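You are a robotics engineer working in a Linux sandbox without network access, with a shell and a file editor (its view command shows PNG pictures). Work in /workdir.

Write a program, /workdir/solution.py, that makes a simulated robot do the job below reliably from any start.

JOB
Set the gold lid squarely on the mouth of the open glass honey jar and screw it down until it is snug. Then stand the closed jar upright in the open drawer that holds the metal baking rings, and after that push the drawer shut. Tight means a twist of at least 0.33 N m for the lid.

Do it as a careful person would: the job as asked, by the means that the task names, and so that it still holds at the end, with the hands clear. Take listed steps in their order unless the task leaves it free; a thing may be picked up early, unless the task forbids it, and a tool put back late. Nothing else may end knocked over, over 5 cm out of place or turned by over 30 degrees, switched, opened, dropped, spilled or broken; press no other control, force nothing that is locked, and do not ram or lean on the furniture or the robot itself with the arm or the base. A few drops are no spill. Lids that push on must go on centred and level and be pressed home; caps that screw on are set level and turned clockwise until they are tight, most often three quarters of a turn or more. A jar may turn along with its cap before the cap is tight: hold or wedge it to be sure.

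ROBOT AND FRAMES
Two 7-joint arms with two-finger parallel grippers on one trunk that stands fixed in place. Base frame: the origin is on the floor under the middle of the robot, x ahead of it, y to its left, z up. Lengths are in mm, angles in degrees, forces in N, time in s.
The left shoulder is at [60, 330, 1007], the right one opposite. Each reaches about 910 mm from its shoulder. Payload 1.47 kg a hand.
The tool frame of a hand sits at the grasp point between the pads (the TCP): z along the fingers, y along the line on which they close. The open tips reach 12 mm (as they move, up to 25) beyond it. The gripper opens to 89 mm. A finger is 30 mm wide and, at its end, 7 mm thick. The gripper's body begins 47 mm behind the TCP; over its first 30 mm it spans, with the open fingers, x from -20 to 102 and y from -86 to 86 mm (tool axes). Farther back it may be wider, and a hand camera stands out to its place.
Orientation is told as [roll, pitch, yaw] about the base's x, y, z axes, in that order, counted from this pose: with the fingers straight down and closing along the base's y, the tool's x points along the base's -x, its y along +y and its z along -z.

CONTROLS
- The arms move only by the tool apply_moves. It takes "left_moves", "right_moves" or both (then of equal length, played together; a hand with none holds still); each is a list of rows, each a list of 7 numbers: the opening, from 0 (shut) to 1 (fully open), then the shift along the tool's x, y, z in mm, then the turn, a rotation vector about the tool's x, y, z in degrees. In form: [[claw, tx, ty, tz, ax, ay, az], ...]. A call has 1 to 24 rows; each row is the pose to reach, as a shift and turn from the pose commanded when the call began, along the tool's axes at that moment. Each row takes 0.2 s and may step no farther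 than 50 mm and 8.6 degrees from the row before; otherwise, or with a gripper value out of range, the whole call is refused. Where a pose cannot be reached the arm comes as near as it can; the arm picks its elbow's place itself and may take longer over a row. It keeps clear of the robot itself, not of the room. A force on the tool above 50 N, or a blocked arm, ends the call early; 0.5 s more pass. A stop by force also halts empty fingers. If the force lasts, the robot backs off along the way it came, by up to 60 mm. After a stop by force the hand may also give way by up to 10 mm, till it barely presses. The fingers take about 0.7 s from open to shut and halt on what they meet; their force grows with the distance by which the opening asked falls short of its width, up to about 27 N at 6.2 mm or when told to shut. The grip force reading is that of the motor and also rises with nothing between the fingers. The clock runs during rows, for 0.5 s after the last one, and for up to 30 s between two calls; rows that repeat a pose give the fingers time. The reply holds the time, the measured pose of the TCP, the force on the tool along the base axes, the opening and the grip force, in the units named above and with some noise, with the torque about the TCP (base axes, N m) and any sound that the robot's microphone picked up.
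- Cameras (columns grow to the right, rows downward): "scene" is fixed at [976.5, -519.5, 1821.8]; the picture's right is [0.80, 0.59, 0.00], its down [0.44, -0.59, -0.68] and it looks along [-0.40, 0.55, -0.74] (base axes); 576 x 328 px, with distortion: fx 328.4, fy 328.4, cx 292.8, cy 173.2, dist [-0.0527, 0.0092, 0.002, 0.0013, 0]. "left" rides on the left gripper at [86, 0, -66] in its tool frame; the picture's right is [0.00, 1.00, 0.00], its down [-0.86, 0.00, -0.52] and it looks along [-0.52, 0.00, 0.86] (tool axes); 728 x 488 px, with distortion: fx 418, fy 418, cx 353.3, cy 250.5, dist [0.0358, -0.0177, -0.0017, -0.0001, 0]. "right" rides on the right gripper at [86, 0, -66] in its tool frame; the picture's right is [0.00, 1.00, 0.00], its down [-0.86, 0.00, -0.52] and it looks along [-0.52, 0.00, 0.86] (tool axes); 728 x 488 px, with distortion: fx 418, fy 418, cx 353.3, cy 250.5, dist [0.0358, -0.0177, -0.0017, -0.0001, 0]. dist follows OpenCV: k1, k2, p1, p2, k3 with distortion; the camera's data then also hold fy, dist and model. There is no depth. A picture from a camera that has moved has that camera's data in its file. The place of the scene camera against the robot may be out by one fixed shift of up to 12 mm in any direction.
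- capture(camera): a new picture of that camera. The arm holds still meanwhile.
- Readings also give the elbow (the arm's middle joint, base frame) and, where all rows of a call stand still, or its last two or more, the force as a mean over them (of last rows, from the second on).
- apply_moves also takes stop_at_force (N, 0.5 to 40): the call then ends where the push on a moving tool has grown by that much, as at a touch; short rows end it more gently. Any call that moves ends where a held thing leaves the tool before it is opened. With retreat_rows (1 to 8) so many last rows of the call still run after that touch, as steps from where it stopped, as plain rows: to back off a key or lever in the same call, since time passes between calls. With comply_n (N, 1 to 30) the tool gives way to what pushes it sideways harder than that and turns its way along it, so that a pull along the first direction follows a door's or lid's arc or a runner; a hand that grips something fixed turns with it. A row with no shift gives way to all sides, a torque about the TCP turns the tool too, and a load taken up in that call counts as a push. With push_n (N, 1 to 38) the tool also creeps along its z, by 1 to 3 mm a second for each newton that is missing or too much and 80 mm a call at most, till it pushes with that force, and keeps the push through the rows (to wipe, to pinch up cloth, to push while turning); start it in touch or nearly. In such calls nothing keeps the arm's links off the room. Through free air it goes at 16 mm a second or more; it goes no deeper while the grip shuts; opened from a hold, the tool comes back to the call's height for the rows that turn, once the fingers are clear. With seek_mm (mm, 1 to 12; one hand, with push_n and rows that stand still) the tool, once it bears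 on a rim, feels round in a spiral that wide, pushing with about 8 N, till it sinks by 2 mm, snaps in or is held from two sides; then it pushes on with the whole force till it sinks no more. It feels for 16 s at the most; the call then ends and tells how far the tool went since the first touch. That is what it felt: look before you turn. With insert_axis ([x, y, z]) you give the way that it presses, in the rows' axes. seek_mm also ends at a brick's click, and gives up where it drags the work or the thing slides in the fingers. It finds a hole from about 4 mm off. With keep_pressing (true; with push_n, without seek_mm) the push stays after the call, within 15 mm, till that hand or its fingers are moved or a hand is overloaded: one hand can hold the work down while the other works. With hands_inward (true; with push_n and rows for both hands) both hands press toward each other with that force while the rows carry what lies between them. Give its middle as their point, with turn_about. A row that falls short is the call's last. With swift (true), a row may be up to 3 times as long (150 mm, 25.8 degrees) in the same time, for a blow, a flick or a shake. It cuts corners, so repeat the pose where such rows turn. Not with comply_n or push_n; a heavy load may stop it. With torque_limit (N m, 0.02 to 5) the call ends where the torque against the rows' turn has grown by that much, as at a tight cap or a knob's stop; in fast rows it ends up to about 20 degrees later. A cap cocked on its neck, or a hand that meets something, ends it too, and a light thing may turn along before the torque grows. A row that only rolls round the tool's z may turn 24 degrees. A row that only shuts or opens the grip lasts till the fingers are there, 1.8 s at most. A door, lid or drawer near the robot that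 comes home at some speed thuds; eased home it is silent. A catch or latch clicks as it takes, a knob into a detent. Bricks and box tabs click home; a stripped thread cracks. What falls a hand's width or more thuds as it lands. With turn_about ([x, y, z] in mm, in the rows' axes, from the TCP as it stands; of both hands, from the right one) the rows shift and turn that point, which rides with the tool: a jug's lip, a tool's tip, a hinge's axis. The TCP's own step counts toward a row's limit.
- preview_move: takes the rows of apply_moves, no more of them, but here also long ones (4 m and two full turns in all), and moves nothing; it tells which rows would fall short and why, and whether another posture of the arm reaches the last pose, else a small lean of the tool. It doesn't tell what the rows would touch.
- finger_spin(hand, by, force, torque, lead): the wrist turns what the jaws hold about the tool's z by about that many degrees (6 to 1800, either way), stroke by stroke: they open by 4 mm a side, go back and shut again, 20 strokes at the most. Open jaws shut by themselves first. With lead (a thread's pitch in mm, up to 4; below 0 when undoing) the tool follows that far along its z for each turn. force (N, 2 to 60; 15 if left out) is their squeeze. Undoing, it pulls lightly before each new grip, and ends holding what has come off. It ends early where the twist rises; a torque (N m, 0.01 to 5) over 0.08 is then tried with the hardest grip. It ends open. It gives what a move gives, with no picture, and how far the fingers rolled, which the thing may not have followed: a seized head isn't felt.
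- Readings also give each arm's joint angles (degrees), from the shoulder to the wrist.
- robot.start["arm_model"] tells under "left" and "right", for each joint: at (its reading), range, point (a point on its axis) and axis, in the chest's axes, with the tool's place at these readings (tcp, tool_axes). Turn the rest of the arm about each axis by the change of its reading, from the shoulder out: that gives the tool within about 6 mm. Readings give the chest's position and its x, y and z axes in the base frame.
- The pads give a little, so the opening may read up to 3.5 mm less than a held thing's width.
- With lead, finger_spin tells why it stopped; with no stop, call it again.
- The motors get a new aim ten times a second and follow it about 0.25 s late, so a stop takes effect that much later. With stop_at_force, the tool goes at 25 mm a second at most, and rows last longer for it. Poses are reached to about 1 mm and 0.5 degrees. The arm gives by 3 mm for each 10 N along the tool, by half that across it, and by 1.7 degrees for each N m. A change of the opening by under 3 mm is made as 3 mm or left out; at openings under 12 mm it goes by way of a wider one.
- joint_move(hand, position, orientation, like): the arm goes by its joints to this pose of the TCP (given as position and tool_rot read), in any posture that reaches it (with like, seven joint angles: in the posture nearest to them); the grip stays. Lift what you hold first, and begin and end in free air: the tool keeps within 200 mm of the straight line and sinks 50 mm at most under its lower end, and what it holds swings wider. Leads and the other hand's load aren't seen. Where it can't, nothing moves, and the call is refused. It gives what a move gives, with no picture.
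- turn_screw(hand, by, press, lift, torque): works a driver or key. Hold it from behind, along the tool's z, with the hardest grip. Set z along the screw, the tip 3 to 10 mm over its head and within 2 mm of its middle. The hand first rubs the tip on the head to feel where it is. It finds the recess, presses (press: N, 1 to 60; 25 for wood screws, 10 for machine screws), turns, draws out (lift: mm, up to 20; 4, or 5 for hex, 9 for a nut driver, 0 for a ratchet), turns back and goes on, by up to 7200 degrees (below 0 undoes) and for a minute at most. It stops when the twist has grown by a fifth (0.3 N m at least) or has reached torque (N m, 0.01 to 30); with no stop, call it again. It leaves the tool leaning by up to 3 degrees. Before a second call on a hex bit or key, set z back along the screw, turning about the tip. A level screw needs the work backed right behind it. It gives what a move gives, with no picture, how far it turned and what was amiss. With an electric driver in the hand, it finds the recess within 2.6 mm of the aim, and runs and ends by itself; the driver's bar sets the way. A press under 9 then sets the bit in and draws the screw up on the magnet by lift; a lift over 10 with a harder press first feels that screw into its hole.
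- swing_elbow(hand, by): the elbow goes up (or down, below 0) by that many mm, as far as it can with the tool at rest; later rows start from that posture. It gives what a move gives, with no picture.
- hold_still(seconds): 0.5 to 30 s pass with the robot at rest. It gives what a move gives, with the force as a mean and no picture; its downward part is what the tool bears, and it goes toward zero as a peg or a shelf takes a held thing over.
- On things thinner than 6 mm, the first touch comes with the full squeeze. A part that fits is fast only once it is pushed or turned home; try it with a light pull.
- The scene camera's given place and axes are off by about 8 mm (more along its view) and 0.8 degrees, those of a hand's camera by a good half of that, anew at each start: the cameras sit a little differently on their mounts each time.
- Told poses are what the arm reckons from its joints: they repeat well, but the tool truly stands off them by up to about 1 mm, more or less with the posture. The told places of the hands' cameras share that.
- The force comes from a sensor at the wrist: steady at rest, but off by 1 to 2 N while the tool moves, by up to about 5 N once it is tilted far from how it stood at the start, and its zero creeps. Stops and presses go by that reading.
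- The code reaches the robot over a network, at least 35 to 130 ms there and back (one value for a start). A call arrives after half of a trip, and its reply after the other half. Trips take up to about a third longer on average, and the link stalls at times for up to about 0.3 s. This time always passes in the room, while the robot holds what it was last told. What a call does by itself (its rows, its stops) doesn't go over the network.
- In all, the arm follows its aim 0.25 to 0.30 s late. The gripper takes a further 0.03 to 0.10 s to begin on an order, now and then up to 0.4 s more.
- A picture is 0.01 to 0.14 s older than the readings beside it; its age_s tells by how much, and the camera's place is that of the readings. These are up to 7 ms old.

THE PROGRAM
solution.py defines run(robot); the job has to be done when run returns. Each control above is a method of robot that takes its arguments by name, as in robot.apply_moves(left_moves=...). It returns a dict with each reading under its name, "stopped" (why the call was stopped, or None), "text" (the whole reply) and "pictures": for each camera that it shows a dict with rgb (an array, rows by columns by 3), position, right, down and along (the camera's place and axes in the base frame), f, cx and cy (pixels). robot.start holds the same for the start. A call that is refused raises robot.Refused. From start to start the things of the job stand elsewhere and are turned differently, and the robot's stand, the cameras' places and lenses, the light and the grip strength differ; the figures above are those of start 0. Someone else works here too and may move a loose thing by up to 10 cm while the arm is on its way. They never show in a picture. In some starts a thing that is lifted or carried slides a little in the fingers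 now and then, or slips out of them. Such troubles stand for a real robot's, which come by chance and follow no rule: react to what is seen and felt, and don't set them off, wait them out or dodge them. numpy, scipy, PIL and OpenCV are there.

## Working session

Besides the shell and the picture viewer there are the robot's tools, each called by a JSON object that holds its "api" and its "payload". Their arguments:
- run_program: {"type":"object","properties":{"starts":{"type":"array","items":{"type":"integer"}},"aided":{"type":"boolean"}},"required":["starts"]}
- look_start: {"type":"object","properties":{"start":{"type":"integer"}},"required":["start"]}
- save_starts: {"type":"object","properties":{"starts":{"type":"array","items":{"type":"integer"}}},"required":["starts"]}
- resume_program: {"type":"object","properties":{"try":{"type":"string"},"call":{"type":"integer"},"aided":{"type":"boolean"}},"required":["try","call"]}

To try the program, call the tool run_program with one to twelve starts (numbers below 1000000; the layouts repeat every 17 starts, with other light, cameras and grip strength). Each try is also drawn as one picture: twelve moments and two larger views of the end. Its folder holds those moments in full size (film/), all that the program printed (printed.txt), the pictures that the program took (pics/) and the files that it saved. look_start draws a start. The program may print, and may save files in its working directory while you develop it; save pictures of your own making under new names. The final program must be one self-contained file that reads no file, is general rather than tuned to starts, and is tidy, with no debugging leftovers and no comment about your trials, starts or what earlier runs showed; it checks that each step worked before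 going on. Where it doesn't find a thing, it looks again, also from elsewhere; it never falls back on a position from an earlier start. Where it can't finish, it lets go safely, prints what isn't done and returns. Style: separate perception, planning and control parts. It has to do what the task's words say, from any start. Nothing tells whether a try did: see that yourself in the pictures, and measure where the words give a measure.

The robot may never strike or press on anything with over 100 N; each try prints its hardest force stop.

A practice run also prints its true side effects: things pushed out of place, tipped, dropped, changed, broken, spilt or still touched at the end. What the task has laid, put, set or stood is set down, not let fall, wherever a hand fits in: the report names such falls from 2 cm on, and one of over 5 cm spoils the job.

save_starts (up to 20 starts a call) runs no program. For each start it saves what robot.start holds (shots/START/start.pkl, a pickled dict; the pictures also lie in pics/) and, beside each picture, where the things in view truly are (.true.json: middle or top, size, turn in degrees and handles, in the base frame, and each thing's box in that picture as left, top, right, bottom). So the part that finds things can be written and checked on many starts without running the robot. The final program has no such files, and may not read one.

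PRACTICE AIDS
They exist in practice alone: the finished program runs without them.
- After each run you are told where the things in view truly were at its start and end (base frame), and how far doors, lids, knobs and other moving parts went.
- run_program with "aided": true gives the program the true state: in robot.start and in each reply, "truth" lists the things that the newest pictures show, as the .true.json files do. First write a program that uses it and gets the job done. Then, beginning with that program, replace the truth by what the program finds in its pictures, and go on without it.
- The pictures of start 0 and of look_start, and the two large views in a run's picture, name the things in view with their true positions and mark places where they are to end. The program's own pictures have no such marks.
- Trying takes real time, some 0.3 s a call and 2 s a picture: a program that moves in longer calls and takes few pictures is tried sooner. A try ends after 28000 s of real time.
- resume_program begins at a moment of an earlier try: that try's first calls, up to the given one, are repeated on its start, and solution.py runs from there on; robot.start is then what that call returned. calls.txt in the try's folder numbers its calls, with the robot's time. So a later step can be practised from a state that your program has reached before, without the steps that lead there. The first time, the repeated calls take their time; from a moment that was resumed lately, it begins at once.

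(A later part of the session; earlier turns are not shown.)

```bash
cd /workdir && cut -c1-260 runs/008_start13/log.txt
```

```text
1 t4.2 joint r p[388.7, -520.2, 1199.3] r[0.1, -0.2, 149.9] F[-0.1, -0.2, -0.5] T-0.01 g88.8 q[-30, -13, 0, 92, 0, 101, 0]  
2 t7.9 joint l p[308.1, 571.3, 1131.3] r[0.3, 50.1, -135.5] F[0.3, 0.6, 0.5] T-0.02 g88.8 q[-44, -64, 0, 159, 1, 35, 0]  
3 capture left [('honey jar', [600.0, 172.0, 958.0], 0, -52.0), ('lid', [537.0, 354.0, 917.0], 0, -135.0)]
4 t10.4 joint l p[389.1, 520.0, 1200.3] r[0.1, -0.1, -150.1] F[0.0, 0.2, 0.2] T0.0 g88.8 q[-32, -13, 2, 92, 0, 101, -1]  
5 t13.2 joint r p[601.0, 195.7, 1133.3] r[0.3, 60.0, -135.6] F[-0.2, 0.4, -0.2] T-0.05 g88.8 q[44, 22, 0, 92, -1, 6, 1]  
6 capture right [('honey jar', [600.0, 172.0, 958.0], 0, -52.0), ('lid', [537.0, 354.0, 917.0], 0, -135.0)]
7 t15.2 joint r p[443.3, 42.7, 1140.7] r[0.0, 30.4, -135.8] F[0.1, 0.4, 0.3] T-0.01 g88.8 q[42, -12, 2, 112, 0, 49, 0]  
8 capture right [('honey jar', [600.0, 172.0, 958.0], 0, -52.0), ('lid', [537.0, 354.0, 917.0], 0, -135.0)]
9 capture scene [('honey jar', [600.0, 172.0, 958.0], 0, -52.0), ('lid', [537.0, 354.0, 917.0], 0, -135.0)]
10 t18.9 joint r p[389.7, -519.3, 1200.0] r[0.0, 0.3, 150.0] F[0.1, 0.4, -0.2] T0.0 g88.8 q[-30, -14, 0, 92, 0, 101, 0]  
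11 t22.4 joint l p[-274.0, 916.8, 1131.4] r[0.0, 50.2, -95.1] F[0.6, 0.8, 0.0] T0.05 g88.8 q[-125, 13, -2, 92, 48, 45, -68]  
12 t24.2 apply l p[-282.9, 926.5, 1132.6] r[0.1, 49.7, -94.5] F[0.6, 0.7, -0.1] T0.06 g88.8 q[-125, 16, -3, 88, 47, 46, -66]  
13 capture left [('honey jar', [600.0, 172.0, 958.0], 0, -52.0)]
14 t29.4 joint l p[663.1, 152.5, 1134.9] r[-0.2, 39.9, -155.0] F[-0.1, 0.6, 0.6] T-0.04 g88.8 q[25, 10, 1, 90, -36, 58, 64]  
15 t31.4 apply l p[702.9, 139.6, 1134.7] r[0.0, 40.2, -154.8] F[-0.1, 0.7, 0.6] T-0.05 g88.8 q[24, 18, 1, 79, -36, 60, 62]  
16 capture left [('honey jar', [600.0, 172.0, 958.0], 0, -52.0), ('lid', [537.0, 354.0, 917.0], 0, -135.0)]
17 capture scene [('honey jar', [600.0, 172.0, 958.0], 0, -52.0), ('lid', [537.0, 354.0, 917.0], 0, -135.0)]
18 t34.2 joint l p[388.5, 520.0, 1200.1] r[0.2, 0.1, -150.2] F[-0.1, 0.0, 0.0] T0.0 g88.8 q[-31, -14, 0, 92, 0, 101, 0]  
19 t37.5 joint r p[435.9, 230.4, 1134.4] r[-0.1, 39.9, -134.9] F[-0.6, 0.5, -0.7] T-0.08 g88.8 q[56, 12, 2, 92, -14, 38, 21]  
20 t38.8 apply r p[461.9, 270.8, 1134.1] r[-0.1, 39.9, -134.9] F[-0.2, 0.3, 0.1] T-0.03 g88.8 q[56, 22, 2, 78, -14, 42, 20]  
21 capture right [('honey jar', [600.0, 172.0, 958.0], 0, -52.0), ('lid', [537.0, 354.0, 917.0], 0, -135.0)]
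22 t43.3 joint r p[526.9, 104.2, 1130.1] r[0.7, 76.8, -136.5] F[0.3, 0.3, 0.2] T-0.02 g88.8 q[42, 5, 1, 129, 1, -31, -1]  
23 t45.1 apply r p[527.8, 104.6, 976.0] r[-1.1, 77.1, -138.2] F[0.2, 0.4, 0.0] T-0.04 g88.8 q[41, 27, 2, 131, 0, -55, -1]  
24 capture right [('honey jar', [600.0, 172.0, 958.0], 0, -52.0), ('lid', [537.0, 354.0, 917.0], 0, -135.0)]
25 t46.4 apply r p[529.0, 104.6, 976.5] r[-1.0, 77.1, -138.2] F[0.4, 0.2, 0.2] T0.0 g88.8 q[41, 27, 2, 131, 0, -55, -1]  
26 t51.2 apply r p[599.4, 171.9, 954.6] r[0.7, 76.9, -136.5] F[0.1, 0.5, 0.3] T-0.05 g88.8 q[42, 42, 2, 107, 1, -46, -2] {'stop_at_force': 7.0} 
27 capture right [('honey jar', [600.0, 172.0, 958.0], 0, -52.0), ('lid', [537.0, 354.0, 917.0], 0, -135.0)]
## reach jar [1.3 1.4 0. ] [-1.2 -1.5  0. ] 0.36
28 t52.4 apply r p[599.8, 169.2, 953.9] r[0.7, 76.8, -136.5] F[0.1, 0.6, 0.2] T-0.07 g88.8 q[41, 42, 2, 107, 0, -46, -2]  
29 t54.2 apply r p[599.3, 169.7, 954.0] r[0.7, 76.9, -136.4] F[0.2, 0.6, 0.6] T0.01 g68.8 q[41, 42, 2, 107, 0, -46, -2]  
30 t55.3 hold_ l p[388.9, 520.0, 1200.1] r[0.1, 0.1, -150.2] F[-0.1, 0.1, 0.0] T0.01 g88.8 q[-31, -14, 0, 92, 0, 101, 0] r p[599.2, 169.8, 954.1] r[0.7, 76.9, -136.4] F[-0.3, 0.1, 0.7] T-0.06 g68.8 q[41, 42, 2, 107, 0, -46, -2] {'seconds': 0.5} 
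31 capture right [('honey jar', [601.0, 171.0, 958.0], 0, -53.0), ('lid', [537.0, 354.0, 917.0], 0, -135.0)]
## mouth [600.48 170.79 911.56] 0.56
32 t57.7 joint l p[538.6, 356.6, 1129.9] r[0.1, -0.1, -177.0] F[-0.1, 0.3, 0.0] T0.01 g88.8 q[-17, 2, 14, 88, 0, 90, 0]  
33 t59.9 apply l p[538.2, 354.6, 1033.2] r[0.1, -0.1, -177.0] F[0.0, 0.2, 0.1] T0.01 g88.8 q[-17, 0, 14, 106, 0, 74, 0]  
34 capture left [('honey jar', [601.0, 171.0, 958.0], 0, -53.0), ('lid', [537.0, 354.0, 917.0], 0, -135.0)]
35 t61.1 apply l p[538.4, 352.9, 1032.7] r[-0.2, 0.1, -176.9] F[-0.1, 0.2, 0.1] T0.01 g88.8 q[-16, 0, 14, 106, 0, 74, 0]  
36 t65.9 apply l p[537.4, 353.4, 933.4] r[-0.2, 0.1, -176.9] F[0.1, 0.2, 0.1] T0.01 g88.8 q[-16, 4, 13, 119, -1, 58, 1] {'stop_at_force': 7.0} 
37 capture left [('honey jar', [601.0, 171.0, 958.0], 0, -53.0), ('lid', [537.0, 354.0, 917.0], 0, -135.0)]
## reach lid [-0.8 -2.4 -0. ] [-0.2 -0.   0. ] 0.77
38 t67.1 apply l p[537.2, 353.9, 932.7] r[0.3, 0.1, -176.8] F[-0.1, 0.2, 0.1] T0.01 g88.8 q[-16, 4, 13, 119, -1, 58, 1]  
39 t68.8 apply l p[537.3, 353.8, 932.9] r[0.3, 0.1, -176.9] F[0.1, 0.1, 0.1] T0.01 g59.2 q[-16, 4, 13, 119, -1, 58, 1]  
40 t70.9 apply l p[537.2, 353.0, 1033.0] r[-0.2, -0.3, -176.9] F[0.2, 0.1, 0.0] T0.01 g59.2 q[-16, 0, 13, 106, 0, 74, 0]  
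41 t73.1 apply l p[526.1, 251.0, 1039.0] r[0.4, -0.2, -137.0] F[0.2, 0.1, 0.1] T0.01 g59.2 q[-10, -2, 19, 107, 1, 74, 52]  
42 t75.3 apply l p[600.7, 171.1, 1037.5] r[0.0, 0.1, -137.1] F[0.1, 0.2, 0.1] T0.01 g59.2 q[-2, 18, 22, 84, -7, 80, 64]  
43 capture right [('honey jar', [601.0, 171.0, 958.0], 0, -53.0), ('lid', [601.0, 171.0, 1022.0], 0, -95.0)]
## lid [-0.3   0.32 -0.09] [-1.8  1.8] 0.45
44 t79.0 apply l p[600.6, 171.3, 1021.7] r[0.2, 0.1, -137.1] F[0.0, 0.5, 1.0] T0.02 g59.2 q[-2, 18, 22, 86, -7, 77, 64] {'stop_at_force': 3.0} ["stopped in row 15 (left hand): the force on the tool changed by as much as was asked; the commanded pose now lies o
## seat 0.89 [0.  0.5 1. ]
45 capture right [('honey jar', [601.0, 171.0, 958.0], 0, -53.0), ('lid', [601.0, 171.0, 1006.0], 0, -95.0)]
## lid [0.07 0.04 2.38] [-3.5  4.6] 0.33
46 t82.2 apply l p[600.6, 171.1, 1021.3] r[0.1, 0.4, -171.9] F[-0.2, 0.4, 2.8] T0.07 g59.2 q[-5, 18, 26, 87, -8, 76, 30] {'push_n': 4, 'torque_limit': 0.12} 
## turn 35 0.05 False [ 600.6  171.1 1021.3] [-0.2  0.4  2.8]
47 t83.7 apply l p[600.6, 171.0, 1021.2] r[0.0, 0.4, -171.9] F[0.0, 0.2, 0.0] T0.01 g71.2 q[-5, 18, 26, 87, -8, 76, 30]  
48 t86.9 apply l p[600.5, 171.5, 1019.0] r[-0.1, 0.1, -102.3] F[0.1, 0.2, 0.0] T0.01 g71.2 q[3, 18, 16, 86, -5, 77, 97]  
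49 t88.7 apply l p[600.7, 171.5, 1019.0] r[-0.1, 0.1, -102.4] F[0.1, 0.3, 0.4] T-0.03 g58.4 q[3, 18, 16, 86, -5, 77, 97]  
50 t94.1 apply l p[601.0, 170.7, 1018.1] r[-0.2, 0.1, -171.9] F[-0.5, 0.6, 3.3] T0.06 g58.4 q[-3, 18, 23, 86, -8, 76, 29] {'push_n': 4, 'torque_limit': 0.12} 
## turn 104 0.05 False [ 601.   170.7 1018.1] [-0.5  0.6  3.3]
51 t95.2 apply l p[601.1, 171.0, 1015.8] r[0.0, -0.1, -171.9] F[0.0, 0.2, 0.2] T0.01 g71.6 q[-3, 18, 23, 87, -7, 76, 29]  
52 t98.4 apply l p[600.0, 172.2, 1020.5] r[0.1, -0.2, -102.2] F[0.2, 0.1, 0.1] T0.0 g71.6 q[4, 17, 14, 87, -4, 76, 97]  
53 t100.0 apply l p[600.4, 172.1, 1020.9] r[0.2, -0.2, -102.2] F[0.4, 0.1, 0.0] T0.03 g59.2 q[4, 17, 14, 87, -4, 76, 97]  
54 t103.8 apply l p[600.8, 171.3, 1020.3] r[0.4, 0.3, -172.5] F[1.3, -1.0, 4.4] T0.06 g59.2 q[-1, 18, 21, 87, -6, 76, 28] {'push_n': 4, 'torque_limit': 0.12} 
## turn 175 0.06 False [ 600.8  171.3 1020.3] [ 1.3 -1.   4.4]
55 t105.3 apply l p[600.9, 171.2, 1020.3] r[0.3, 0.2, -172.4] F[0.0, -0.1, 0.0] T0.0 g71.2 q[-1, 18, 21, 87, -6, 76, 28]  
56 t108.5 apply l p[600.0, 172.3, 1017.9] r[-0.5, 0.1, -102.0] F[0.1, 0.1, -0.1] T0.01 g71.2 q[6, 18, 12, 86, -4, 77, 97]  
57 t110.1 apply l p[600.2, 172.3, 1018.3] r[-0.2, 0.1, -102.0] F[2.9, -0.2, 1.0] T0.02 g59.6 q[6, 18, 12, 87, -4, 76, 97]  
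58 t114.9 apply l p[601.0, 171.2, 1017.7] r[0.0, -0.1, -171.9] F[2.9, -1.1, 4.0] T0.12 g59.6 q[0, 18, 19, 86, -6, 76, 28] {'push_n': 4, 'torque_limit': 0.12} 
## turn 245 0.11 False [ 601.   171.2 1017.7] [ 2.9 -1.1  4. ]
59 t116.3 apply l p[601.0, 171.1, 1017.6] r[0.0, -0.1, -171.8] F[0.2, -0.1, 0.0] T0.01 g71.6 q[0, 18, 19, 86, -6, 76, 28]  
60 t119.6 apply l p[599.6, 172.1, 1016.0] r[-0.3, 0.2, -102.3] F[0.3, -0.1, 0.2] T0.02 g71.6 q[8, 17, 11, 87, -3, 76, 96]  
61 t121.2 apply l p[599.8, 172.8, 1017.0] r[0.0, 0.2, -102.3] F[3.2, -0.1, 0.2] T0.01 g58.9 q[8, 17, 11, 87, -3, 76, 96]  
62 t122.1 apply l p[599.9, 172.5, 1016.9] r[0.0, 0.2, -104.8] F[1.1, 0.0, 0.5] T-0.16 g58.9 q[7, 17, 11, 87, -4, 76, 94] {'push_n': 4, 'torque_limit': 0.12} ['stopped in row 2 (left hand): the torque grew by the amount asked; the commanded pose is now the meas
## turn 247 -0.18 True [ 599.9  172.5 1016.9] [1.1 0.  0.5]
63 t123.2 apply l p[599.9, 172.4, 1016.9] r[-0.1, 0.2, -107.2] F[0.2, -0.4, 0.1] T0.21 g58.9 q[7, 17, 11, 87, -4, 76, 91]  
## turn 249 0.19 True [ 599.9  172.4 1016.9] [ 0.2 -0.4  0.1]
64 t124.2 apply l p[600.0, 172.4, 1016.9] r[-0.1, 0.2, -109.8] F[0.2, -0.4, 0.0] T0.27 g58.9 q[7, 17, 11, 87, -4, 76, 89]  
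## turn 252 0.25 True [ 600.   172.4 1016.9] [ 0.2 -0.4  0. ]
65 t125.2 apply l p[600.0, 172.4, 1016.8] r[-0.1, 0.2, -113.1] F[0.3, -0.4, -0.1] T0.35 g58.9 q[7, 17, 12, 87, -4, 76, 86]  
## turn 255 0.33 True [ 600.   172.4 1016.8] [ 0.3 -0.4 -0.1]
66 t126.3 apply l p[600.0, 172.4, 1016.8] r[-0.1, 0.2, -115.9] F[0.2, -0.5, -0.2] T0.42 g58.9 q[6, 17, 12, 87, -4, 76, 83]  
## turn 258 0.4 True [ 600.   172.4 1016.8] [ 0.2 -0.5 -0.2]
67 t127.3 apply l p[600.1, 172.3, 1016.7] r[-0.1, 0.2, -118.9] F[0.5, -0.3, 0.0] T0.48 g58.9 q[6, 17, 12, 87, -4, 76, 80]  
## turn 261 0.46 True [ 600.1  172.3 1016.7] [ 0.5 -0.3  0. ]
68 t128.3 apply l p[600.1, 172.3, 1016.7] r[-0.1, 0.2, -121.6] F[0.6, -0.2, -0.2] T0.54 g58.9 q[6, 17, 12, 87, -4, 76, 77]  
## turn 264 0.52 True [ 600.1  172.3 1016.7] [ 0.6 -0.2 -0.2]
69 t129.6 apply l p[600.1, 172.1, 1016.7] r[-0.1, 0.2, -122.6] F[0.2, 0.2, 0.0] T0.01 g88.8 q[6, 17, 12, 87, -4, 76, 76]  
70 t130.8 apply l p[599.7, 172.3, 1061.5] r[-0.1, 0.2, -122.6] F[0.2, 0.1, -0.1] T0.02 g88.8 q[6, 18, 12, 79, -4, 84, 76]  
71 capture right [('honey jar', [600.0, 171.0, 958.0], 0, -54.0), ('lid', [600.0, 171.0, 1003.0], 0, 3.0)]
## lid [ 1.5   2.32 -5.64] [ 4.2 -1.5] 0.55
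72 t132.0 apply r p[598.1, 169.9, 954.1] r[0.3, 77.0, -136.9] F[0.3, -0.1, 0.2] T0.04 g88.4 q[41, 42, 2, 107, 1, -46, -2]  
73 t133.9 apply r p[525.9, 103.5, 976.1] r[0.2, 77.0, -136.9] F[0.2, -0.5, -0.1] T0.06 g88.4 q[41, 27, 3, 131, 1, -55, -2]  
74 t135.7 apply r p[526.4, 103.8, 1130.4] r[0.3, 77.0, -136.8] F[0.3, -0.4, -0.1] T0.06 g88.4 q[40, 5, 4, 129, 1, -31, -1]  
75 t139.3 joint r p[388.6, -520.0, 1200.7] r[-0.1, 0.2, 150.0] F[0.1, -0.3, -0.8] T0.0 g88.4 q[-30, -14, 0, 92, 0, 101, 0]  
## The lid is on, with a twist of 0.52 N m.
76 t140.9 apply l p[521.6, 195.6, 1130.0] r[-0.1, 0.2, -122.5] F[0.1, 0.1, -0.2] T0.01 g88.8 q[5, 2, 12, 88, -1, 90, 74]  
77 t143.4 joint l p[389.0, 520.3, 1200.3] r[0.0, 0.1, -149.9] F[0.1, 0.0, -0.1] T0.02 g88.8 q[-30, -14, 0, 92, 0, 101, 0]  
78 t146.2 joint r p[519.3, -14.8, 1140.2] r[0.0, 30.0, -134.8] F[0.3, 0.1, -0.1] T0.01 g88.4 q[31, -6, 1, 107, 8, 50, -17]  
79 capture right [('honey jar', [600.0, 171.0, 958.0], 0, -54.0), ('lid', [600.0, 171.0, 1003.0], 0, 3.0)]
80 capture scene [('honey jar', [600.0, 171.0, 958.0], 0, -54.0), ('lid', [600.0, 171.0, 1003.0], 0, 3.0)]
81 t148.0 joint r p[527.0, 91.6, 1134.8] r[0.1, 39.8, -134.7] F[-0.3, 0.1, -0.1] T-0.03 g88.4 q[35, 2, 7, 104, 4, 34, -6]  
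82 capture right [('honey jar', [600.0, 171.0, 958.0], 0, -54.0), ('lid', [600.0, 171.0, 1003.0], 0, 3.0)]
83 t149.9 joint r p[540.7, 117.3, 1130.8] r[-0.2, 35.0, -137.1] F[-0.3, 0.0, 0.0] T0.0 g88.4 q[43, 10, 0, 92, 0, 43, 0]  
84 t151.9 apply r p[554.7, 130.8, 1094.4] r[0.3, 34.9, -136.8] F[-0.2, 0.3, -0.1] T-0.02 g88.4 q[43, 14, 0, 93, 0, 38, 0]  
85 capture right [('honey jar', [600.0, 171.0, 958.0], 0, -54.0), ('lid', [600.0, 171.0, 1003.0], 0, 3.0)]
86 t153.1 apply r p[555.1, 130.5, 1095.4] r[-0.2, 35.2, -137.1] F[0.0, -0.1, 0.0] T0.0 g88.4 q[42, 14, 0, 93, 0, 38, 0]  
87 t158.0 apply r p[597.3, 168.5, 1012.5] r[0.3, 34.8, -136.8] F[0.0, -0.2, -0.3] T0.01 g88.4 q[42, 28, 1, 86, -1, 31, 0] {'stop_at_force': 7.0} 
88 capture right [('honey jar', [600.0, 171.0, 958.0], 0, -54.0), ('lid', [600.0, 171.0, 1003.0], 0, 3.0)]
## reach closed jar [ 0.8 -0.4  0. ] [-0.5 -0.7  0. ] 0.61
89 t159.2 apply r p[597.2, 169.0, 1012.7] r[-0.2, 35.2, -137.1] F[0.1, -0.3, -0.2] T0.02 g88.4 q[42, 28, 1, 86, 0, 31, 0]  
90 t160.9 apply r p[597.1, 168.9, 1012.9] r[-0.2, 35.2, -137.3] F[0.0, -0.1, -0.1] T0.03 g59.2 q[42, 28, 1, 86, 0, 31, 0]  
91 t162.2 apply r p[596.5, 169.0, 1035.4] r[-0.2, 35.1, -137.3] F[0.2, 0.0, -4.5] T0.01 g59.2 q[42, 27, 1, 84, 0, 34, 0]  
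92 t165.0 apply r p[539.5, 8.6, 1035.1] r[0.0, 34.9, -144.5] F[0.0, 0.0, -4.4] T0.0 g59.2 q[37, -1, -2, 121, 0, 25, 0]  
93 t173.5 apply r p[538.1, 8.0, 848.0] r[0.0, 34.8, -144.5] F[0.2, 0.0, -4.4] T0.0 g59.2 q[35, 19, 0, 131, 2, -5, -2] {'stop_at_force': 7.0} 
94 t175.8 apply r p[538.6, 8.2, 841.8] r[0.0, 34.9, -145.1] F[-0.1, -0.1, -2.6] T-0.03 g59.2 q[36, 20, -1, 131, 2, -6, -1] {'stop_at_force': 3.5} ["stopped in row 9 (right hand): the force on the tool changed by as much as was asked; the commanded pose now lie
95 t177.1 apply r p[538.6, 8.3, 841.9] r[0.0, 34.9, -145.0] F[0.3, 0.1, -0.5] T0.0 g88.8 q[36, 20, -1, 131, 2, -6, -1]  
96 t178.9 apply r p[491.4, -24.9, 923.6] r[0.1, 35.1, -145.0] F[0.2, 0.1, -0.2] T-0.01 g88.8 q[40, -1, -4, 142, -2, 4, 2]  
97 capture right [('honey jar', [542.0, 10.0, 787.0], 0, -62.0), ('lid', [542.0, 10.0, 832.0], 0, -5.0)]
## The jar stands in the drawer.
98 t181.2 apply r p[491.4, -24.6, 1130.1] r[0.1, 35.1, -145.0] F[0.0, 0.4, 0.0] T-0.04 g88.8 q[38, -15, -3, 120, -2, 40, 2]  
99 t183.8 joint r p[489.5, -291.9, 1130.2] r[-0.3, 60.1, -135.1] F[0.5, 0.2, -0.2] T0.01 g88.8 q[-11, -33, -3, 141, 64, 54, -90]  
100 t186.3 apply r p[490.8, -291.9, 876.8] r[0.4, 59.8, -134.9] F[-0.1, 0.1, -0.2] T-0.03 g88.8 q[-4, -5, -8, 153, 100, 47, -143]  
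101 t188.1 apply r p[490.8, -291.7, 876.9] r[0.4, 59.8, -134.8] F[0.1, 0.1, 0.0] T-0.01 g0.0 q[-4, -5, -8, 153, 100, 47, -143]  
102 t192.9 apply r p[550.9, -230.6, 827.9] r[-0.3, 60.1, -134.9] F[0.1, -0.2, -0.1] T0.01 g0.0 q[2, 13, -2, 140, 117, 45, -152] {'stop_at_force': 7.0} 
103 t196.3 apply r p[568.4, -213.9, 827.6] r[-0.3, 60.1, -134.9] F[0.0, -0.4, -0.1] T0.02 g0.0 q[3, 15, -1, 137, 119, 43, -152] {'stop_at_force': 3.0} ["stopped in row 14 (right hand): the force on the tool changed by as much as was asked; the commanded pose n
## touch -1.3 -0.28329465471445964
104 t204.8 apply r p[702.4, -78.8, 826.8] r[0.4, 59.8, -134.7] F[0.0, 0.3, -0.1] T-0.04 g0.0 q[15, 37, 4, 101, 122, 26, -142] {'stop_at_force': 38.0} ['heard: thud']
## push -12.0 0.21247099103584474
105 t208.7 apply r p[709.4, -72.4, 827.9] r[0.4, 59.9, -134.7] F[-1.3, -0.6, 0.8] T-0.01 g0.0 q[16, 38, 3, 99, 122, 25, -141] {'stop_at_force': 20.0} ["stopped in row 17 (right hand): the force on the tool changed by as much as was asked; the commanded pose no
## home -2.5 -1.342709634623465
106 t210.1 apply r p[681.6, -100.5, 827.4] r[-0.3, 60.2, -135.4] F[0.3, 0.6, -0.3] T-0.04 g0.0 q[14, 33, 3, 108, 124, 30, -144]  
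107 t211.6 apply r p[681.6, -100.2, 827.4] r[-0.3, 60.2, -135.3] F[0.5, 0.5, -0.2] T0.0 g88.8 q[14, 33, 3, 108, 124, 30, -144]  
108 t213.2 apply r p[619.9, -161.6, 877.5] r[-0.3, 60.2, -135.3] F[0.3, 0.2, 0.0] T0.0 g88.8 q[9, 16, 1, 126, 118, 34, -141]  
109 t215.7 apply r p[619.5, -160.2, 1130.2] r[0.4, 60.0, -134.8] F[0.4, 0.1, -0.3] T0.02 g88.8 q[8, -8, 2, 120, 69, 31, -84]  
110 t217.8 joint r p[562.2, -6.2, 1140.7] r[0.1, 30.1, -134.9] F[0.1, -0.2, -0.2] T0.03 g88.8 q[15, 2, 16, 98, 8, 51, -18]  
111 capture right [('honey jar', [686.0, 154.0, 787.0], 0, -62.0), ('lid', [686.0, 154.0, 832.0], 0, -5.0)]
## The drawer is shut.
112 t220.5 joint r p[390.7, -519.2, 1199.7] r[0.0, 0.2, 150.0] F[0.1, 0.1, -0.4] T-0.01 g88.8 q[-31, -14, 1, 92, 0, 101, 0]  
```

View /workdir/runs/008_start13/film.png

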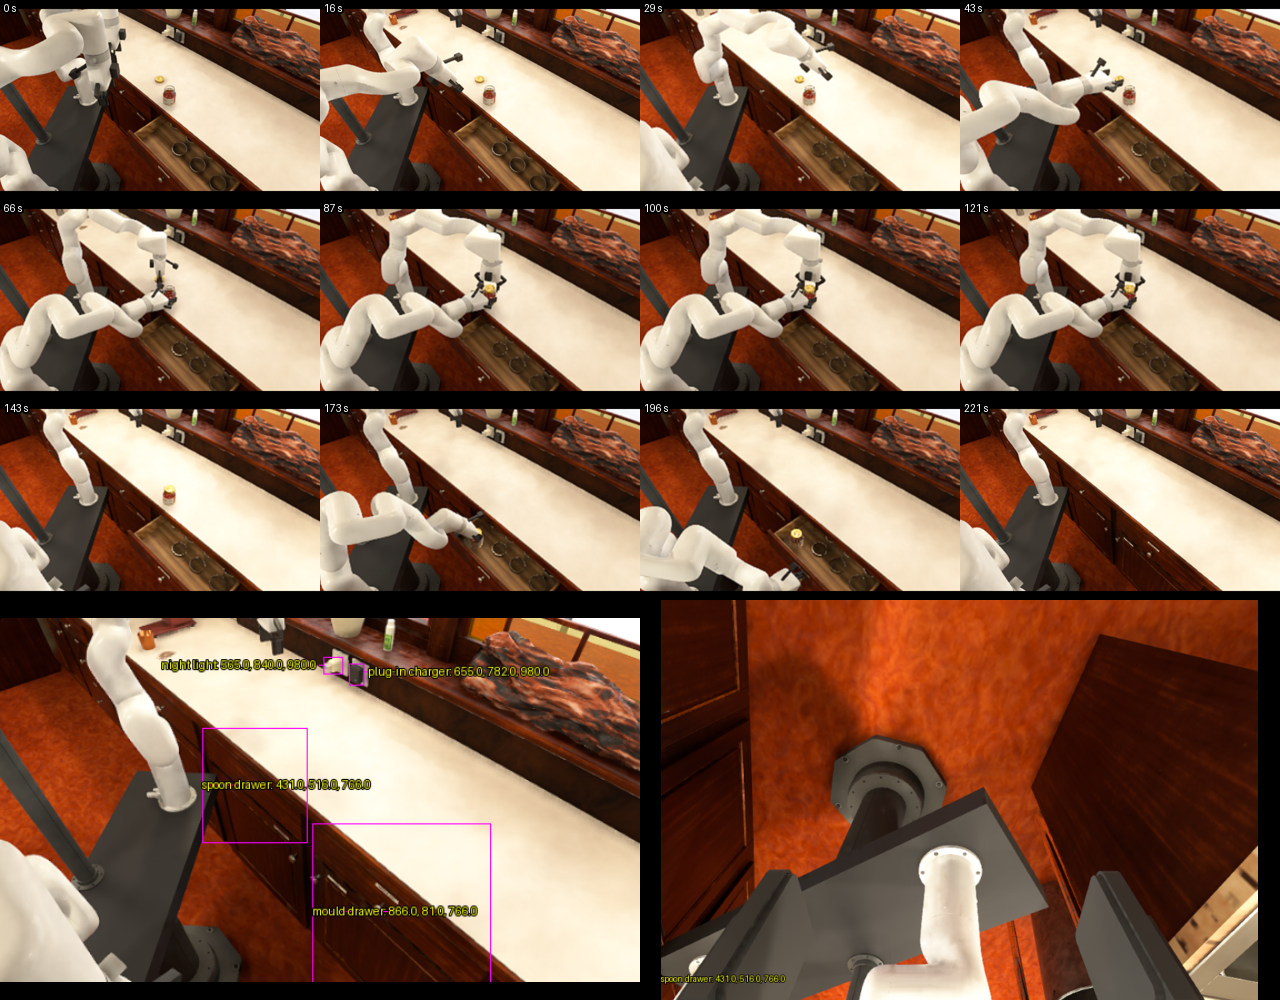

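```bash
cd /workdir && wc -l src/*.py && cat src/a_head.py src/b_percept.py src/c_calib.py
```

```text
   66 src/a_head.py
  164 src/b_percept.py
   31 src/c_calib.py
  108 src/d_find.py
   71 src/e_things.py
  316 src/f_plan.py
  157 src/g_control.py
  331 src/h_job.py
 1244 total
"""Close the honey jar with its lid, stand it in the open drawer and push the drawer shut.

One hand (the holder) grips the jar from the side while the other (the capper) sets the lid on
and screws it down. Lengths are in mm, angles in degrees, forces in N, twists in N m.
"""
from dataclasses import dataclass, replace
from itertools import product

import cv2
import numpy as np
from scipy.optimize import least_squares
from scipy.spatial.transform import Rotation

UP = np.array([0.0, 0.0, 1.0])
SIDES = ("left", "right")

# The kitchen's furniture.
WORKTOP = 910.0
WORKTOP_DEPTH = 440.0
DRAWER_FLOOR, DRAWER_RIM, PANEL_TOP = 739.0, 815.0, 852.0
DRAWER_HALF_WIDTH, DRAWER_WALL, PANEL_THICKNESS = 267.0, 14.0, 17.0
SHUT_FRONT = 12.0

# Shapes of the things, as (height, radius) from their foot upward.
LID_PROFILE = ((0.0, 29.45), (12.0, 28.7), (13.6, 27.5))
JAR_PROFILE = ((1.0, 31.0), (5.0, 34.7), (30.0, 34.9), (57.0, 34.7), (65.0, 32.8), (78.0, 28.3),
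               (92.5, 26.8), (94.7, 26.3), (96.0, 25.2))
JAR_HEIGHT, JAR_RADIUS = 96.0, 35.0

# The hand: its camera's mount and the straight edges that a finger shows to that camera.
CAMERA_PLACE = np.array([86.0, 0.0, -65.5])
CAMERA_AXES = np.array([[0.0, -0.856, -0.517], [1.0, 0.0, 0.0], [0.0, -0.517, 0.856]])
FINGER_EDGES = (((-14.3, 0.0, -20.0), (-14.3, 0.0, 6.0)),
                ((-10.0, 0.0, 11.3), (10.0, 0.0, 11.3)),
                ((15.0, 3.5, 11.4), (15.0, 6.0, 11.4)),
                ((16.0, 7.05, 8.0), (16.0, 7.05, 1.0)))


def unit(v):
    return v / np.linalg.norm(v, axis=-1, keepdims=True)


def ramp(value, low, high):
    return np.clip((value - low) / (high - low), 0.0, 1.0)


def circle(radius, height, count):
    turn = np.linspace(0, 2 * np.pi, count, endpoint=False)
    return np.column_stack([radius * np.cos(turn), radius * np.sin(turn), np.full(count, height)])


def direction(heading):
    turn = np.radians(heading)
    return np.stack([np.cos(turn), np.sin(turn), np.zeros_like(turn)], -1)


def heading_of(v):
    return np.degrees(np.arctan2(v[..., 1], v[..., 0]))


def wrap(angle):
    return (angle + 180) % 360 - 180


def at_height(point, z):
    return point * [1, 1, 0] + UP * z


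# ------------------------------------------------------------------------------------------------
# Perception
# ------------------------------------------------------------------------------------------------

class View:
    """A picture together with the place and the lens of the camera that took it."""

    def __init__(self, picture, position=None, axes=None, tint=None):
        tint = worktop_tint(picture) if tint is None else tint
        self.rgb = cv2.GaussianBlur((picture["rgb"] / tint).astype(np.float32), (0, 0), 0.7)
        self.position = np.array(picture["position"], float) if position is None else position
        told = np.column_stack([picture[key] for key in ("right", "down", "along")])
        self.axes = told if axes is None else axes
        self.focal = np.array([picture["f"], picture.get("fy", picture["f"])], float)
        self.centre = np.array([picture["cx"], picture["cy"]], float)
        self.dist = np.array(picture.get("dist", np.zeros(5)), float)
        self.size = np.array(self.rgb.shape[1::-1])

    def project(self, points):
        """Pixels of points; those behind the camera or far aside come out far off the picture."""
        local = (points - self.position) @ self.axes
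        x, y = np.moveaxis(local[..., :2] / np.maximum(local[..., 2:], 1.0), -1, 0)
        k1, k2, p1, p2, k3 = self.dist
        r2 = np.minimum(x * x + y * y, 2.0)
        gain = 1 + r2 * (k1 + r2 * (k2 + r2 * k3))
        near = r2 < 2.0
        u = x * gain + near * (2 * p1 * x * y + p2 * (r2 + 2 * x * x))
        v = y * gain + near * (2 * p2 * x * y + p1 * (r2 + 2 * y * y))
        return np.stack([u, v], -1) * self.focal + self.centre

    def rays(self, pixels):
        plain = (np.reshape(pixels, (-1, 1, 2)) - self.centre) / self.focal
        plain = cv2.undistortPoints(plain, np.eye(3), self.dist)[:, 0]
        return unit(np.column_stack([plain, np.ones(len(plain))]) @ self.axes.T)

    def on_level(self, rays, z):
        """Where rays from the camera meet the level plane at height z."""
        return self.position + rays * (z - self.position[2]) / np.minimum(rays[..., 2:], -0.02)

    def contains(self, pixels, margin=1):
        return np.all((pixels >= margin) & (pixels < self.size - 1 - margin), axis=-1)

    def sample(self, pixels, image=None):
        grid = np.clip(pixels, -5, self.size + 5).astype(np.float32)
        image = self.rgb if image is None else image
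        return cv2.remap(image, grid, None, cv2.INTER_LINEAR, borderMode=cv2.BORDER_REPLICATE)


def whiteness(rgb):
    """1 for the pale worktop, also in shade; 0 for what is dark or strongly coloured."""
    low, high = rgb.min(-1), rgb.max(-1)
    return ramp(low, 70, 105) * ramp(low / (high + 1), 0.5, 0.62)


def darkness(rgb):
    return 1 - ramp(rgb.min(-1), 80, 130)


def goldness(rgb):
    r, g, b = np.moveaxis(rgb, -1, 0)
    return ramp((g - b) / (g + 12), 0.18, 0.36) * ramp(g / (r + 1), 0.56, 0.68)


def redness(rgb):
    r, g, b = np.moveaxis(rgb, -1, 0)
    return ramp((r - np.maximum(g, b)) / (r + 12), 0.25, 0.42)


def tanness(rgb):
    r, g, b = np.moveaxis(rgb, -1, 0)
    return ramp(g / (r + 1), 0.52, 0.65) * ramp((r - b) / (r + 5), 0.1, 0.2)


def worktop_tint(picture):
    """The colour cast of a camera, told from the worktop where it is not overexposed."""
    pixels = np.asarray(picture["rgb"], np.float32)[::4, ::4].reshape(-1, 3)
    pale = pixels[(whiteness(pixels) > 0.9) & (pixels.max(1) > 150) & (pixels.max(1) < 248)]
    return np.median(pale / pale[:, :1], 0) if len(pale) > 300 else np.array([1.0, 0.92, 0.82])


def across(values, inside, outside):
    """Weighted means of the samples just inside and just outside each place on outward tracks."""
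    window = np.r_[np.full(6, inside), np.zeros(3), np.full(6, outside)][None] / 6
    return cv2.filter2D(values.astype(np.float32), -1, window, borderType=cv2.BORDER_REPLICATE)


def end_of(membership):
    """An edge detector for outward tracks: it responds where a region of one colour ends."""
    def detector(colours, slope):
        drop = across(membership(colours), 1, -1)
        return slope * drop * (drop > 0.3)
    return detector


def end_of_glass(colours, slope):
    """Responds to the outermost sharp edge that has the worktop behind it."""
    darkens = np.gradient(colours.sum(-1), axis=1) > 0
    sharp = (slope > 5) & darkens & (across(whiteness(colours), 0, 1) > 0.7)
    place = np.arange(sharp.shape[1])
    outermost = (sharp * place).max(1, keepdims=True)
    return slope * sharp * (place > outermost - 6)


def find_edges(view, pixels, normals, reach, detector):
    """Search along each outward normal. Gives the offsets of the edges and which were found."""
    steps = np.arange(-reach - 4, reach + 4.1, 0.5)
    tracks = pixels[:, None] + normals[:, None] * steps[:, None]
    colours = view.sample(tracks)
    slope = np.linalg.norm(np.gradient(colours, axis=1), axis=-1)
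    strength = detector(colours, slope) * view.contains(tracks, 3)
    best = strength[:, 8:-8].argmax(1) + 8
    rows = np.arange(len(pixels))[:, None]
    around = best[:, None] + np.arange(-3, 4)
    peak = slope[rows, around]
    weights = np.maximum(peak - 0.5 * peak.max(1, keepdims=True), 1e-6)
    return (weights * steps[around]).sum(1) / weights.sum(1), strength[rows[:, 0], best] > 1.5


def fit_outline(view, outline, guess, spread, reaches, detector):
    """Fit a model to the edges in a picture, searching less far in each round.

    outline(params) gives a function from params to the pixels of the model's outline, and the
    outward normals there. Returns the params and the share of the outline that edges confirm.
    """
    guess = params = np.array(guess, float)
    for reach in reaches:
        pixels_of, normals = outline(params)
        pixels = pixels_of(params)
        offsets, found = find_edges(view, pixels, normals, reach, detector)
        if found.sum() < 8:
            return params, 0.0
        edges = pixels + normals * offsets[:, None]

        def misses(p):
            return ((pixels_of(p) - edges) * normals).sum(1)

        def residuals(p):
            miss = misses(p)[found] / (0.2 * reach)
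            return np.r_[np.sign(miss) * np.sqrt(np.log1p(miss ** 2)), 0.5 * (p - guess) / spread]

        params = least_squares(residuals, params, method="lm", max_nfev=200).x
    return params, np.mean(found & (np.abs(misses(params)) < 0.5 * reaches[-1]))


def round_outline(view, profile):
    """Outline model of an upright round thing; params are its foot and its lean about x and y."""
    shape = np.concatenate([circle(radius, height, 120) for height, radius in profile])
    tangents = np.cross(UP, unit(shape * [1, 1, 0]))

    def pixels(points, p):
        lean = Rotation.from_rotvec([p[3], p[4], 0], degrees=True)
        return view.project(lean.apply(points) + p[:3])

    def outline(params):
        flat = pixels(shape, params)
        hull = cv2.convexHull(flat.astype(np.float32), returnPoints=False)[:, 0]
        along = unit(pixels(shape[hull] + 0.1 * tangents[hull], params) - flat[hull] + 1e-9)
        normals = along[:, ::-1] * [1, -1]
        normals *= np.sign(((flat[hull] - flat[hull].mean(0)) * normals).sum(1))[:, None]
        return (lambda p: pixels(shape[hull], p)), normals

    return outline


def camera_pose(mount):
    """Place and axes of a hand's camera in the tool frame, given its shift and turn on the mount."""
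    turn = Rotation.from_rotvec(mount[3:], degrees=True).as_matrix()
    return CAMERA_PLACE + CAMERA_AXES @ mount[:3], CAMERA_AXES @ turn


def fit_mount(picture, gap):
    """Tell from the open fingers how the camera sits. Gives the mount and the share confirmed."""
    view = View(picture, *camera_pose(np.zeros(6)))
    finger = np.concatenate([np.linspace(a, b, 8) for a, b in FINGER_EDGES]) + [0, gap / 2, 0]
    points = np.stack([finger, finger * [1, -1, 1]])
    flat = view.project(points).reshape(2, -1, 8, 2)
    normals = np.repeat(unit(flat[:, :, -1] - flat[:, :, 0])[..., ::-1] * [1, -1], 8, axis=1)
    flat = flat.reshape(2, -1, 2)
    normals *= np.sign(((flat - flat.mean(1, keepdims=True)) * normals).sum(-1, keepdims=True))
    points, normals = points.reshape(-1, 3), normals.reshape(-1, 2)

    shifts = np.array(list(product(np.arange(-12, 12.1), np.arange(-12, 12.1), range(-18, 19, 2))))
    pixels = view.project(points - (shifts @ CAMERA_AXES.T)[:, None])
    dark = cv2.GaussianBlur(darkness(view.rgb), (0, 0), 1.5)
    contrast = view.sample(pixels - 3 * normals, dark) - view.sample(pixels + 3 * normals, dark)
    shift = shifts[contrast.mean(1).argmax()]

    def pixels_of(mount):
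        view.position, view.axes = camera_pose(mount)
        return view.project(points)

    return fit_outline(view, lambda _: (pixels_of, normals), np.r_[shift, 0, 0, 0],
                       np.array([8, 8, 8, 0.15, 0.15, 0.3]), (6, 3, 2), end_of(darkness))
```

```bash
cd /workdir && cat src/d_find.py src/e_things.py
```

```text
@dataclass
class Counter:
    """The frame of the counter: inward from the front edge of its pale top, along it, and up."""
    heading: float
    distance: float

    @property
    def axes(self):
        return np.column_stack([direction(self.heading), direction(self.heading + 90), UP])

    def local(self, points):
        return points @ self.axes - [self.distance, 0, 0]

    def world(self, points):
        return (np.asarray(points) + [self.distance, 0, 0]) @ self.axes.T

    def grid(self, inward, along, z):
        return self.world(np.stack(np.meshgrid(inward, along, [z], indexing="ij"), -1)[:, :, 0])


def edge_points(view):
    """Points where the pale worktop ends at wood, each with the way into the worktop."""
    white = whiteness(view.rgb)
    grey = np.clip(view.rgb.min(-1), 0, 255).astype(np.uint8)
    pixels = np.argwhere(cv2.Canny(grey, 60, 150, L2gradient=True))[:, ::-1].astype(float)[None]
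    if pixels.size == 0:
        return np.zeros((0, 3)), np.zeros((0, 3))
    smooth = cv2.GaussianBlur(white, (0, 0), 2.5)
    uphill = unit(view.sample(pixels, np.dstack(np.gradient(smooth)[::-1])) + 1e-9)
    wood = np.max([redness(view.sample(pixels - step * uphill)) for step in (2, 4, 7)], 0)[0]
    points = view.on_level(view.rays(pixels), WORKTOP)
    tangents = view.on_level(view.rays(pixels + uphill[..., ::-1] * [1, -1]), WORKTOP) - points
    inward = unit(np.cross(tangents, UP) + 1e-9)
    inward *= np.sign(((view.on_level(view.rays(pixels + uphill), WORKTOP) - points) * inward).sum(1))[:, None]
    behind = view.project(points + inward * np.array([15, 40, 90, 150, 220, 290])[:, None, None])
    pale = ((view.sample(behind, white) > 0.5) | ~view.contains(behind)).mean(0)
    keep = (wood > 0.5) & (pale > 0.8) & (np.linalg.norm(points[:, :2], axis=1) < 1150)
    return points[keep], inward[keep]


def find_counter(views):
    """Fit the worktop's front edge as the longest line that faces the robot, or give None."""
    points, inward = map(np.concatenate, zip(*map(edge_points, views)))
    best, inliers = 150, None
    for heading in range(-90, 91):
        facing = points[inward @ direction(heading) > 0.93]
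        depth, along = (facing @ Counter(heading, 0).axes).T[:2]
        for distance in range(200, 900, 10):
            near = np.abs(depth - distance) < 15
            if near.sum() * 10 > best and len(np.unique(along[near] // 10)) * 10 > best:
                best, inliers = len(np.unique(along[near] // 10)) * 10, facing[near]
    if inliers is None:
        return None
    dx, dy, x, y = cv2.fitLine(inliers[:, :2].astype(np.float32), cv2.DIST_WELSCH, 2, 0.01, 0.001)[:, 0]
    normal = np.array([dy, -dx, 0.0]) * np.sign(dy * x - dx * y)
    return Counter(heading_of(normal), normal @ [x, y, 0])


@dataclass
class Drawer:
    """The open drawer in the counter's frame, with the bare places on its floor."""
    middle: float
    front: float
    places: np.ndarray
    room: np.ndarray


def drawer_wood(view, counter, inward, along):
    """A map of the pale wood of a drawer at the height of its rim, and of what the view covers."""
    pixels = view.project(counter.grid(inward, along, DRAWER_RIM))
    return tanness(view.sample(pixels)), view.contains(pixels)


def find_drawer(view, counter):
    """Find the pulled-out drawer with the rings in a view from above, or give None."""
    along = np.arange(-1300, 1300, 2.0)
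    wood, seen = drawer_wood(view, counter, np.arange(-110, -30, 2.0), along)
    half = int(DRAWER_HALF_WIDTH / 2)
    shown = (2 * wood.mean(0) - 1) * seen.all(0)
    sides = np.convolve(shown, np.r_[-np.ones(15), np.ones(15), np.zeros(2 * half - 30),
                                     np.ones(15), -np.ones(15)] / 30, "same")
    body = np.convolve(shown, np.ones(2 * half), "same") / (2 * half)
    best = (sides * (body > 0.2)).argmax()
    if sides[best] < 0.6 or body[best] <= 0.2:
        return None
    middle = along[best] - 1

    inward = np.arange(-420, -20, 1.0)
    wood, seen = drawer_wood(view, counter, inward, middle + np.arange(-240, 241, 4.0))
    share = (wood * seen).sum(1) / np.maximum(seen.sum(1), 1)
    front = inward[np.convolve(share, np.r_[-np.ones(10), np.ones(10)][::-1], "same").argmax()]

    inward = np.arange(front + DRAWER_WALL, 0, 2.0)
    along = np.arange(DRAWER_WALL - DRAWER_HALF_WIDTH, DRAWER_HALF_WIDTH - DRAWER_WALL, 2.0)
    pixels = view.project(counter.grid(inward, middle + along, DRAWER_FLOOR + 15))
    floor = cv2.GaussianBlur(np.log(view.sample(pixels)[..., 1:].mean(-1) + 15), (0, 0), 1.0)
    across_grain = (np.abs(np.gradient(floor, axis=1)) > 0.035) & (np.abs(along) < along[-1] - 40)
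    _, labels, stats, _ = cv2.connectedComponentsWithStats(across_grain.astype(np.uint8))
    rings = across_grain & (stats[labels, cv2.CC_STAT_AREA] > 12)
    if rings.sum() < 100:
        return None
    bare = np.pad(~rings & view.contains(pixels), 1).astype(np.uint8)
    room = 2 * cv2.distanceTransform(bare, cv2.DIST_L2, 5)[1:-1:5, 1:-1:5]
    places = counter.grid(inward[::5], middle + along[::5], DRAWER_FLOOR)
    free = room > JAR_RADIUS + 10
    return Drawer(middle, front, places[free], room[free])


@dataclass(frozen=True)
class Kind:
    """How a thing looks and where it is pinched; heights count from its foot."""
    name: str
    height: float
    radius: float
    colour: object
    colour_heights: tuple
    profile: tuple
    detector: object
    least_share: float
    pinch_height: float
    pinch_width: float


LID = Kind("lid", 14, 29.7, goldness, (8, 13), LID_PROFILE, end_of(goldness), 0.33, 3, 59)
OPEN_JAR = Kind("jar", 96, 35, redness, (20, 40, 58), JAR_PROFILE, end_of_glass, 0.2, 76, 55)
MOUTH = replace(OPEN_JAR, name="mouth", profile=JAR_PROFILE[-3:])
CLOSED_JAR = Kind("closed jar", 100, 35, goldness, (94, 99),
                  tuple((h + 86, r) for h, r in LID_PROFILE), end_of(goldness), 0.33, 78, 59)


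def search(view, counter, kind):
    """The place on the worktop that shows the thing's colour with bare worktop round it, or None."""
    places = counter.grid(np.arange(12, WORKTOP_DEPTH, 7), np.arange(-1100, 1100, 7), WORKTOP)
    places = places[view.contains(view.project(places + UP * kind.colour_heights[-1]), 8)
                    & (np.linalg.norm(places[..., :2], axis=-1) < 1100)]
    if len(places) == 0:
        return None

    def shares(points, image):
        pixels = view.project(points)
        inward = counter.local(view.on_level(unit(points - view.position), WORKTOP))[..., 0]
        valid = view.contains(pixels) & (inward > 12) & (inward < WORKTOP_DEPTH)
        return (view.sample(pixels, image) * valid).mean(1), valid.mean(1)

    core = np.concatenate([circle(r, h, 8) for h in kind.colour_heights for r in (10, 22)])
    middles = places + UP * kind.height / 2
    sight = unit(middles - view.position)
    aside = unit(np.cross(sight, view.axes[:, 1]))
    halo = circle(kind.radius + 0.3 * kind.height + 12, 0, 20)
    halo = halo[:, :1] * aside[:, None] + halo[:, 1:2] * np.cross(sight, aside)[:, None]
    coloured, _ = shares(places[:, None] + core, kind.colour(view.rgb))
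    pale, valid = shares(middles[:, None] + halo, whiteness(view.rgb))
    score = coloured * pale / np.maximum(valid, 0.5)
    best = score.argmax()
    near = (np.linalg.norm(places - places[best], axis=1) < 40) & (score > 0.8 * score[best])
    return places[near].mean(0) if score[best] > 0.15 else None


def fit_thing(view, kind, foot, doubt, rise=0.01, lean=0.01):
    """Fit a thing's outline near a foot known to within doubt.

    Its height and lean may differ by about rise and lean. Gives foot, lean and confirmed share.
    """
    scale = view.focal[0] / np.linalg.norm(foot + UP * kind.profile[-1][0] - view.position)
    reaches = np.geomspace(np.clip(doubt * scale, 5, 50), 2.5, 5).round()
    params, share = fit_outline(view, round_outline(view, kind.profile), np.r_[foot, 0, 0],
                                np.array([doubt, doubt, rise, lean, lean]), reaches, kind.detector)
    return params[:3], params[3:], share


def spot(view, counter, kind):
    """The foot of a thing that stands on the worktop, if its colour and outline agree, or None."""
    rough = search(view, counter, kind)
    if rough is None:
        return None
    foot, _, share = fit_thing(view, kind, rough, 15)
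    return foot if share > kind.least_share and np.linalg.norm(foot - rough) < 28 else None
```

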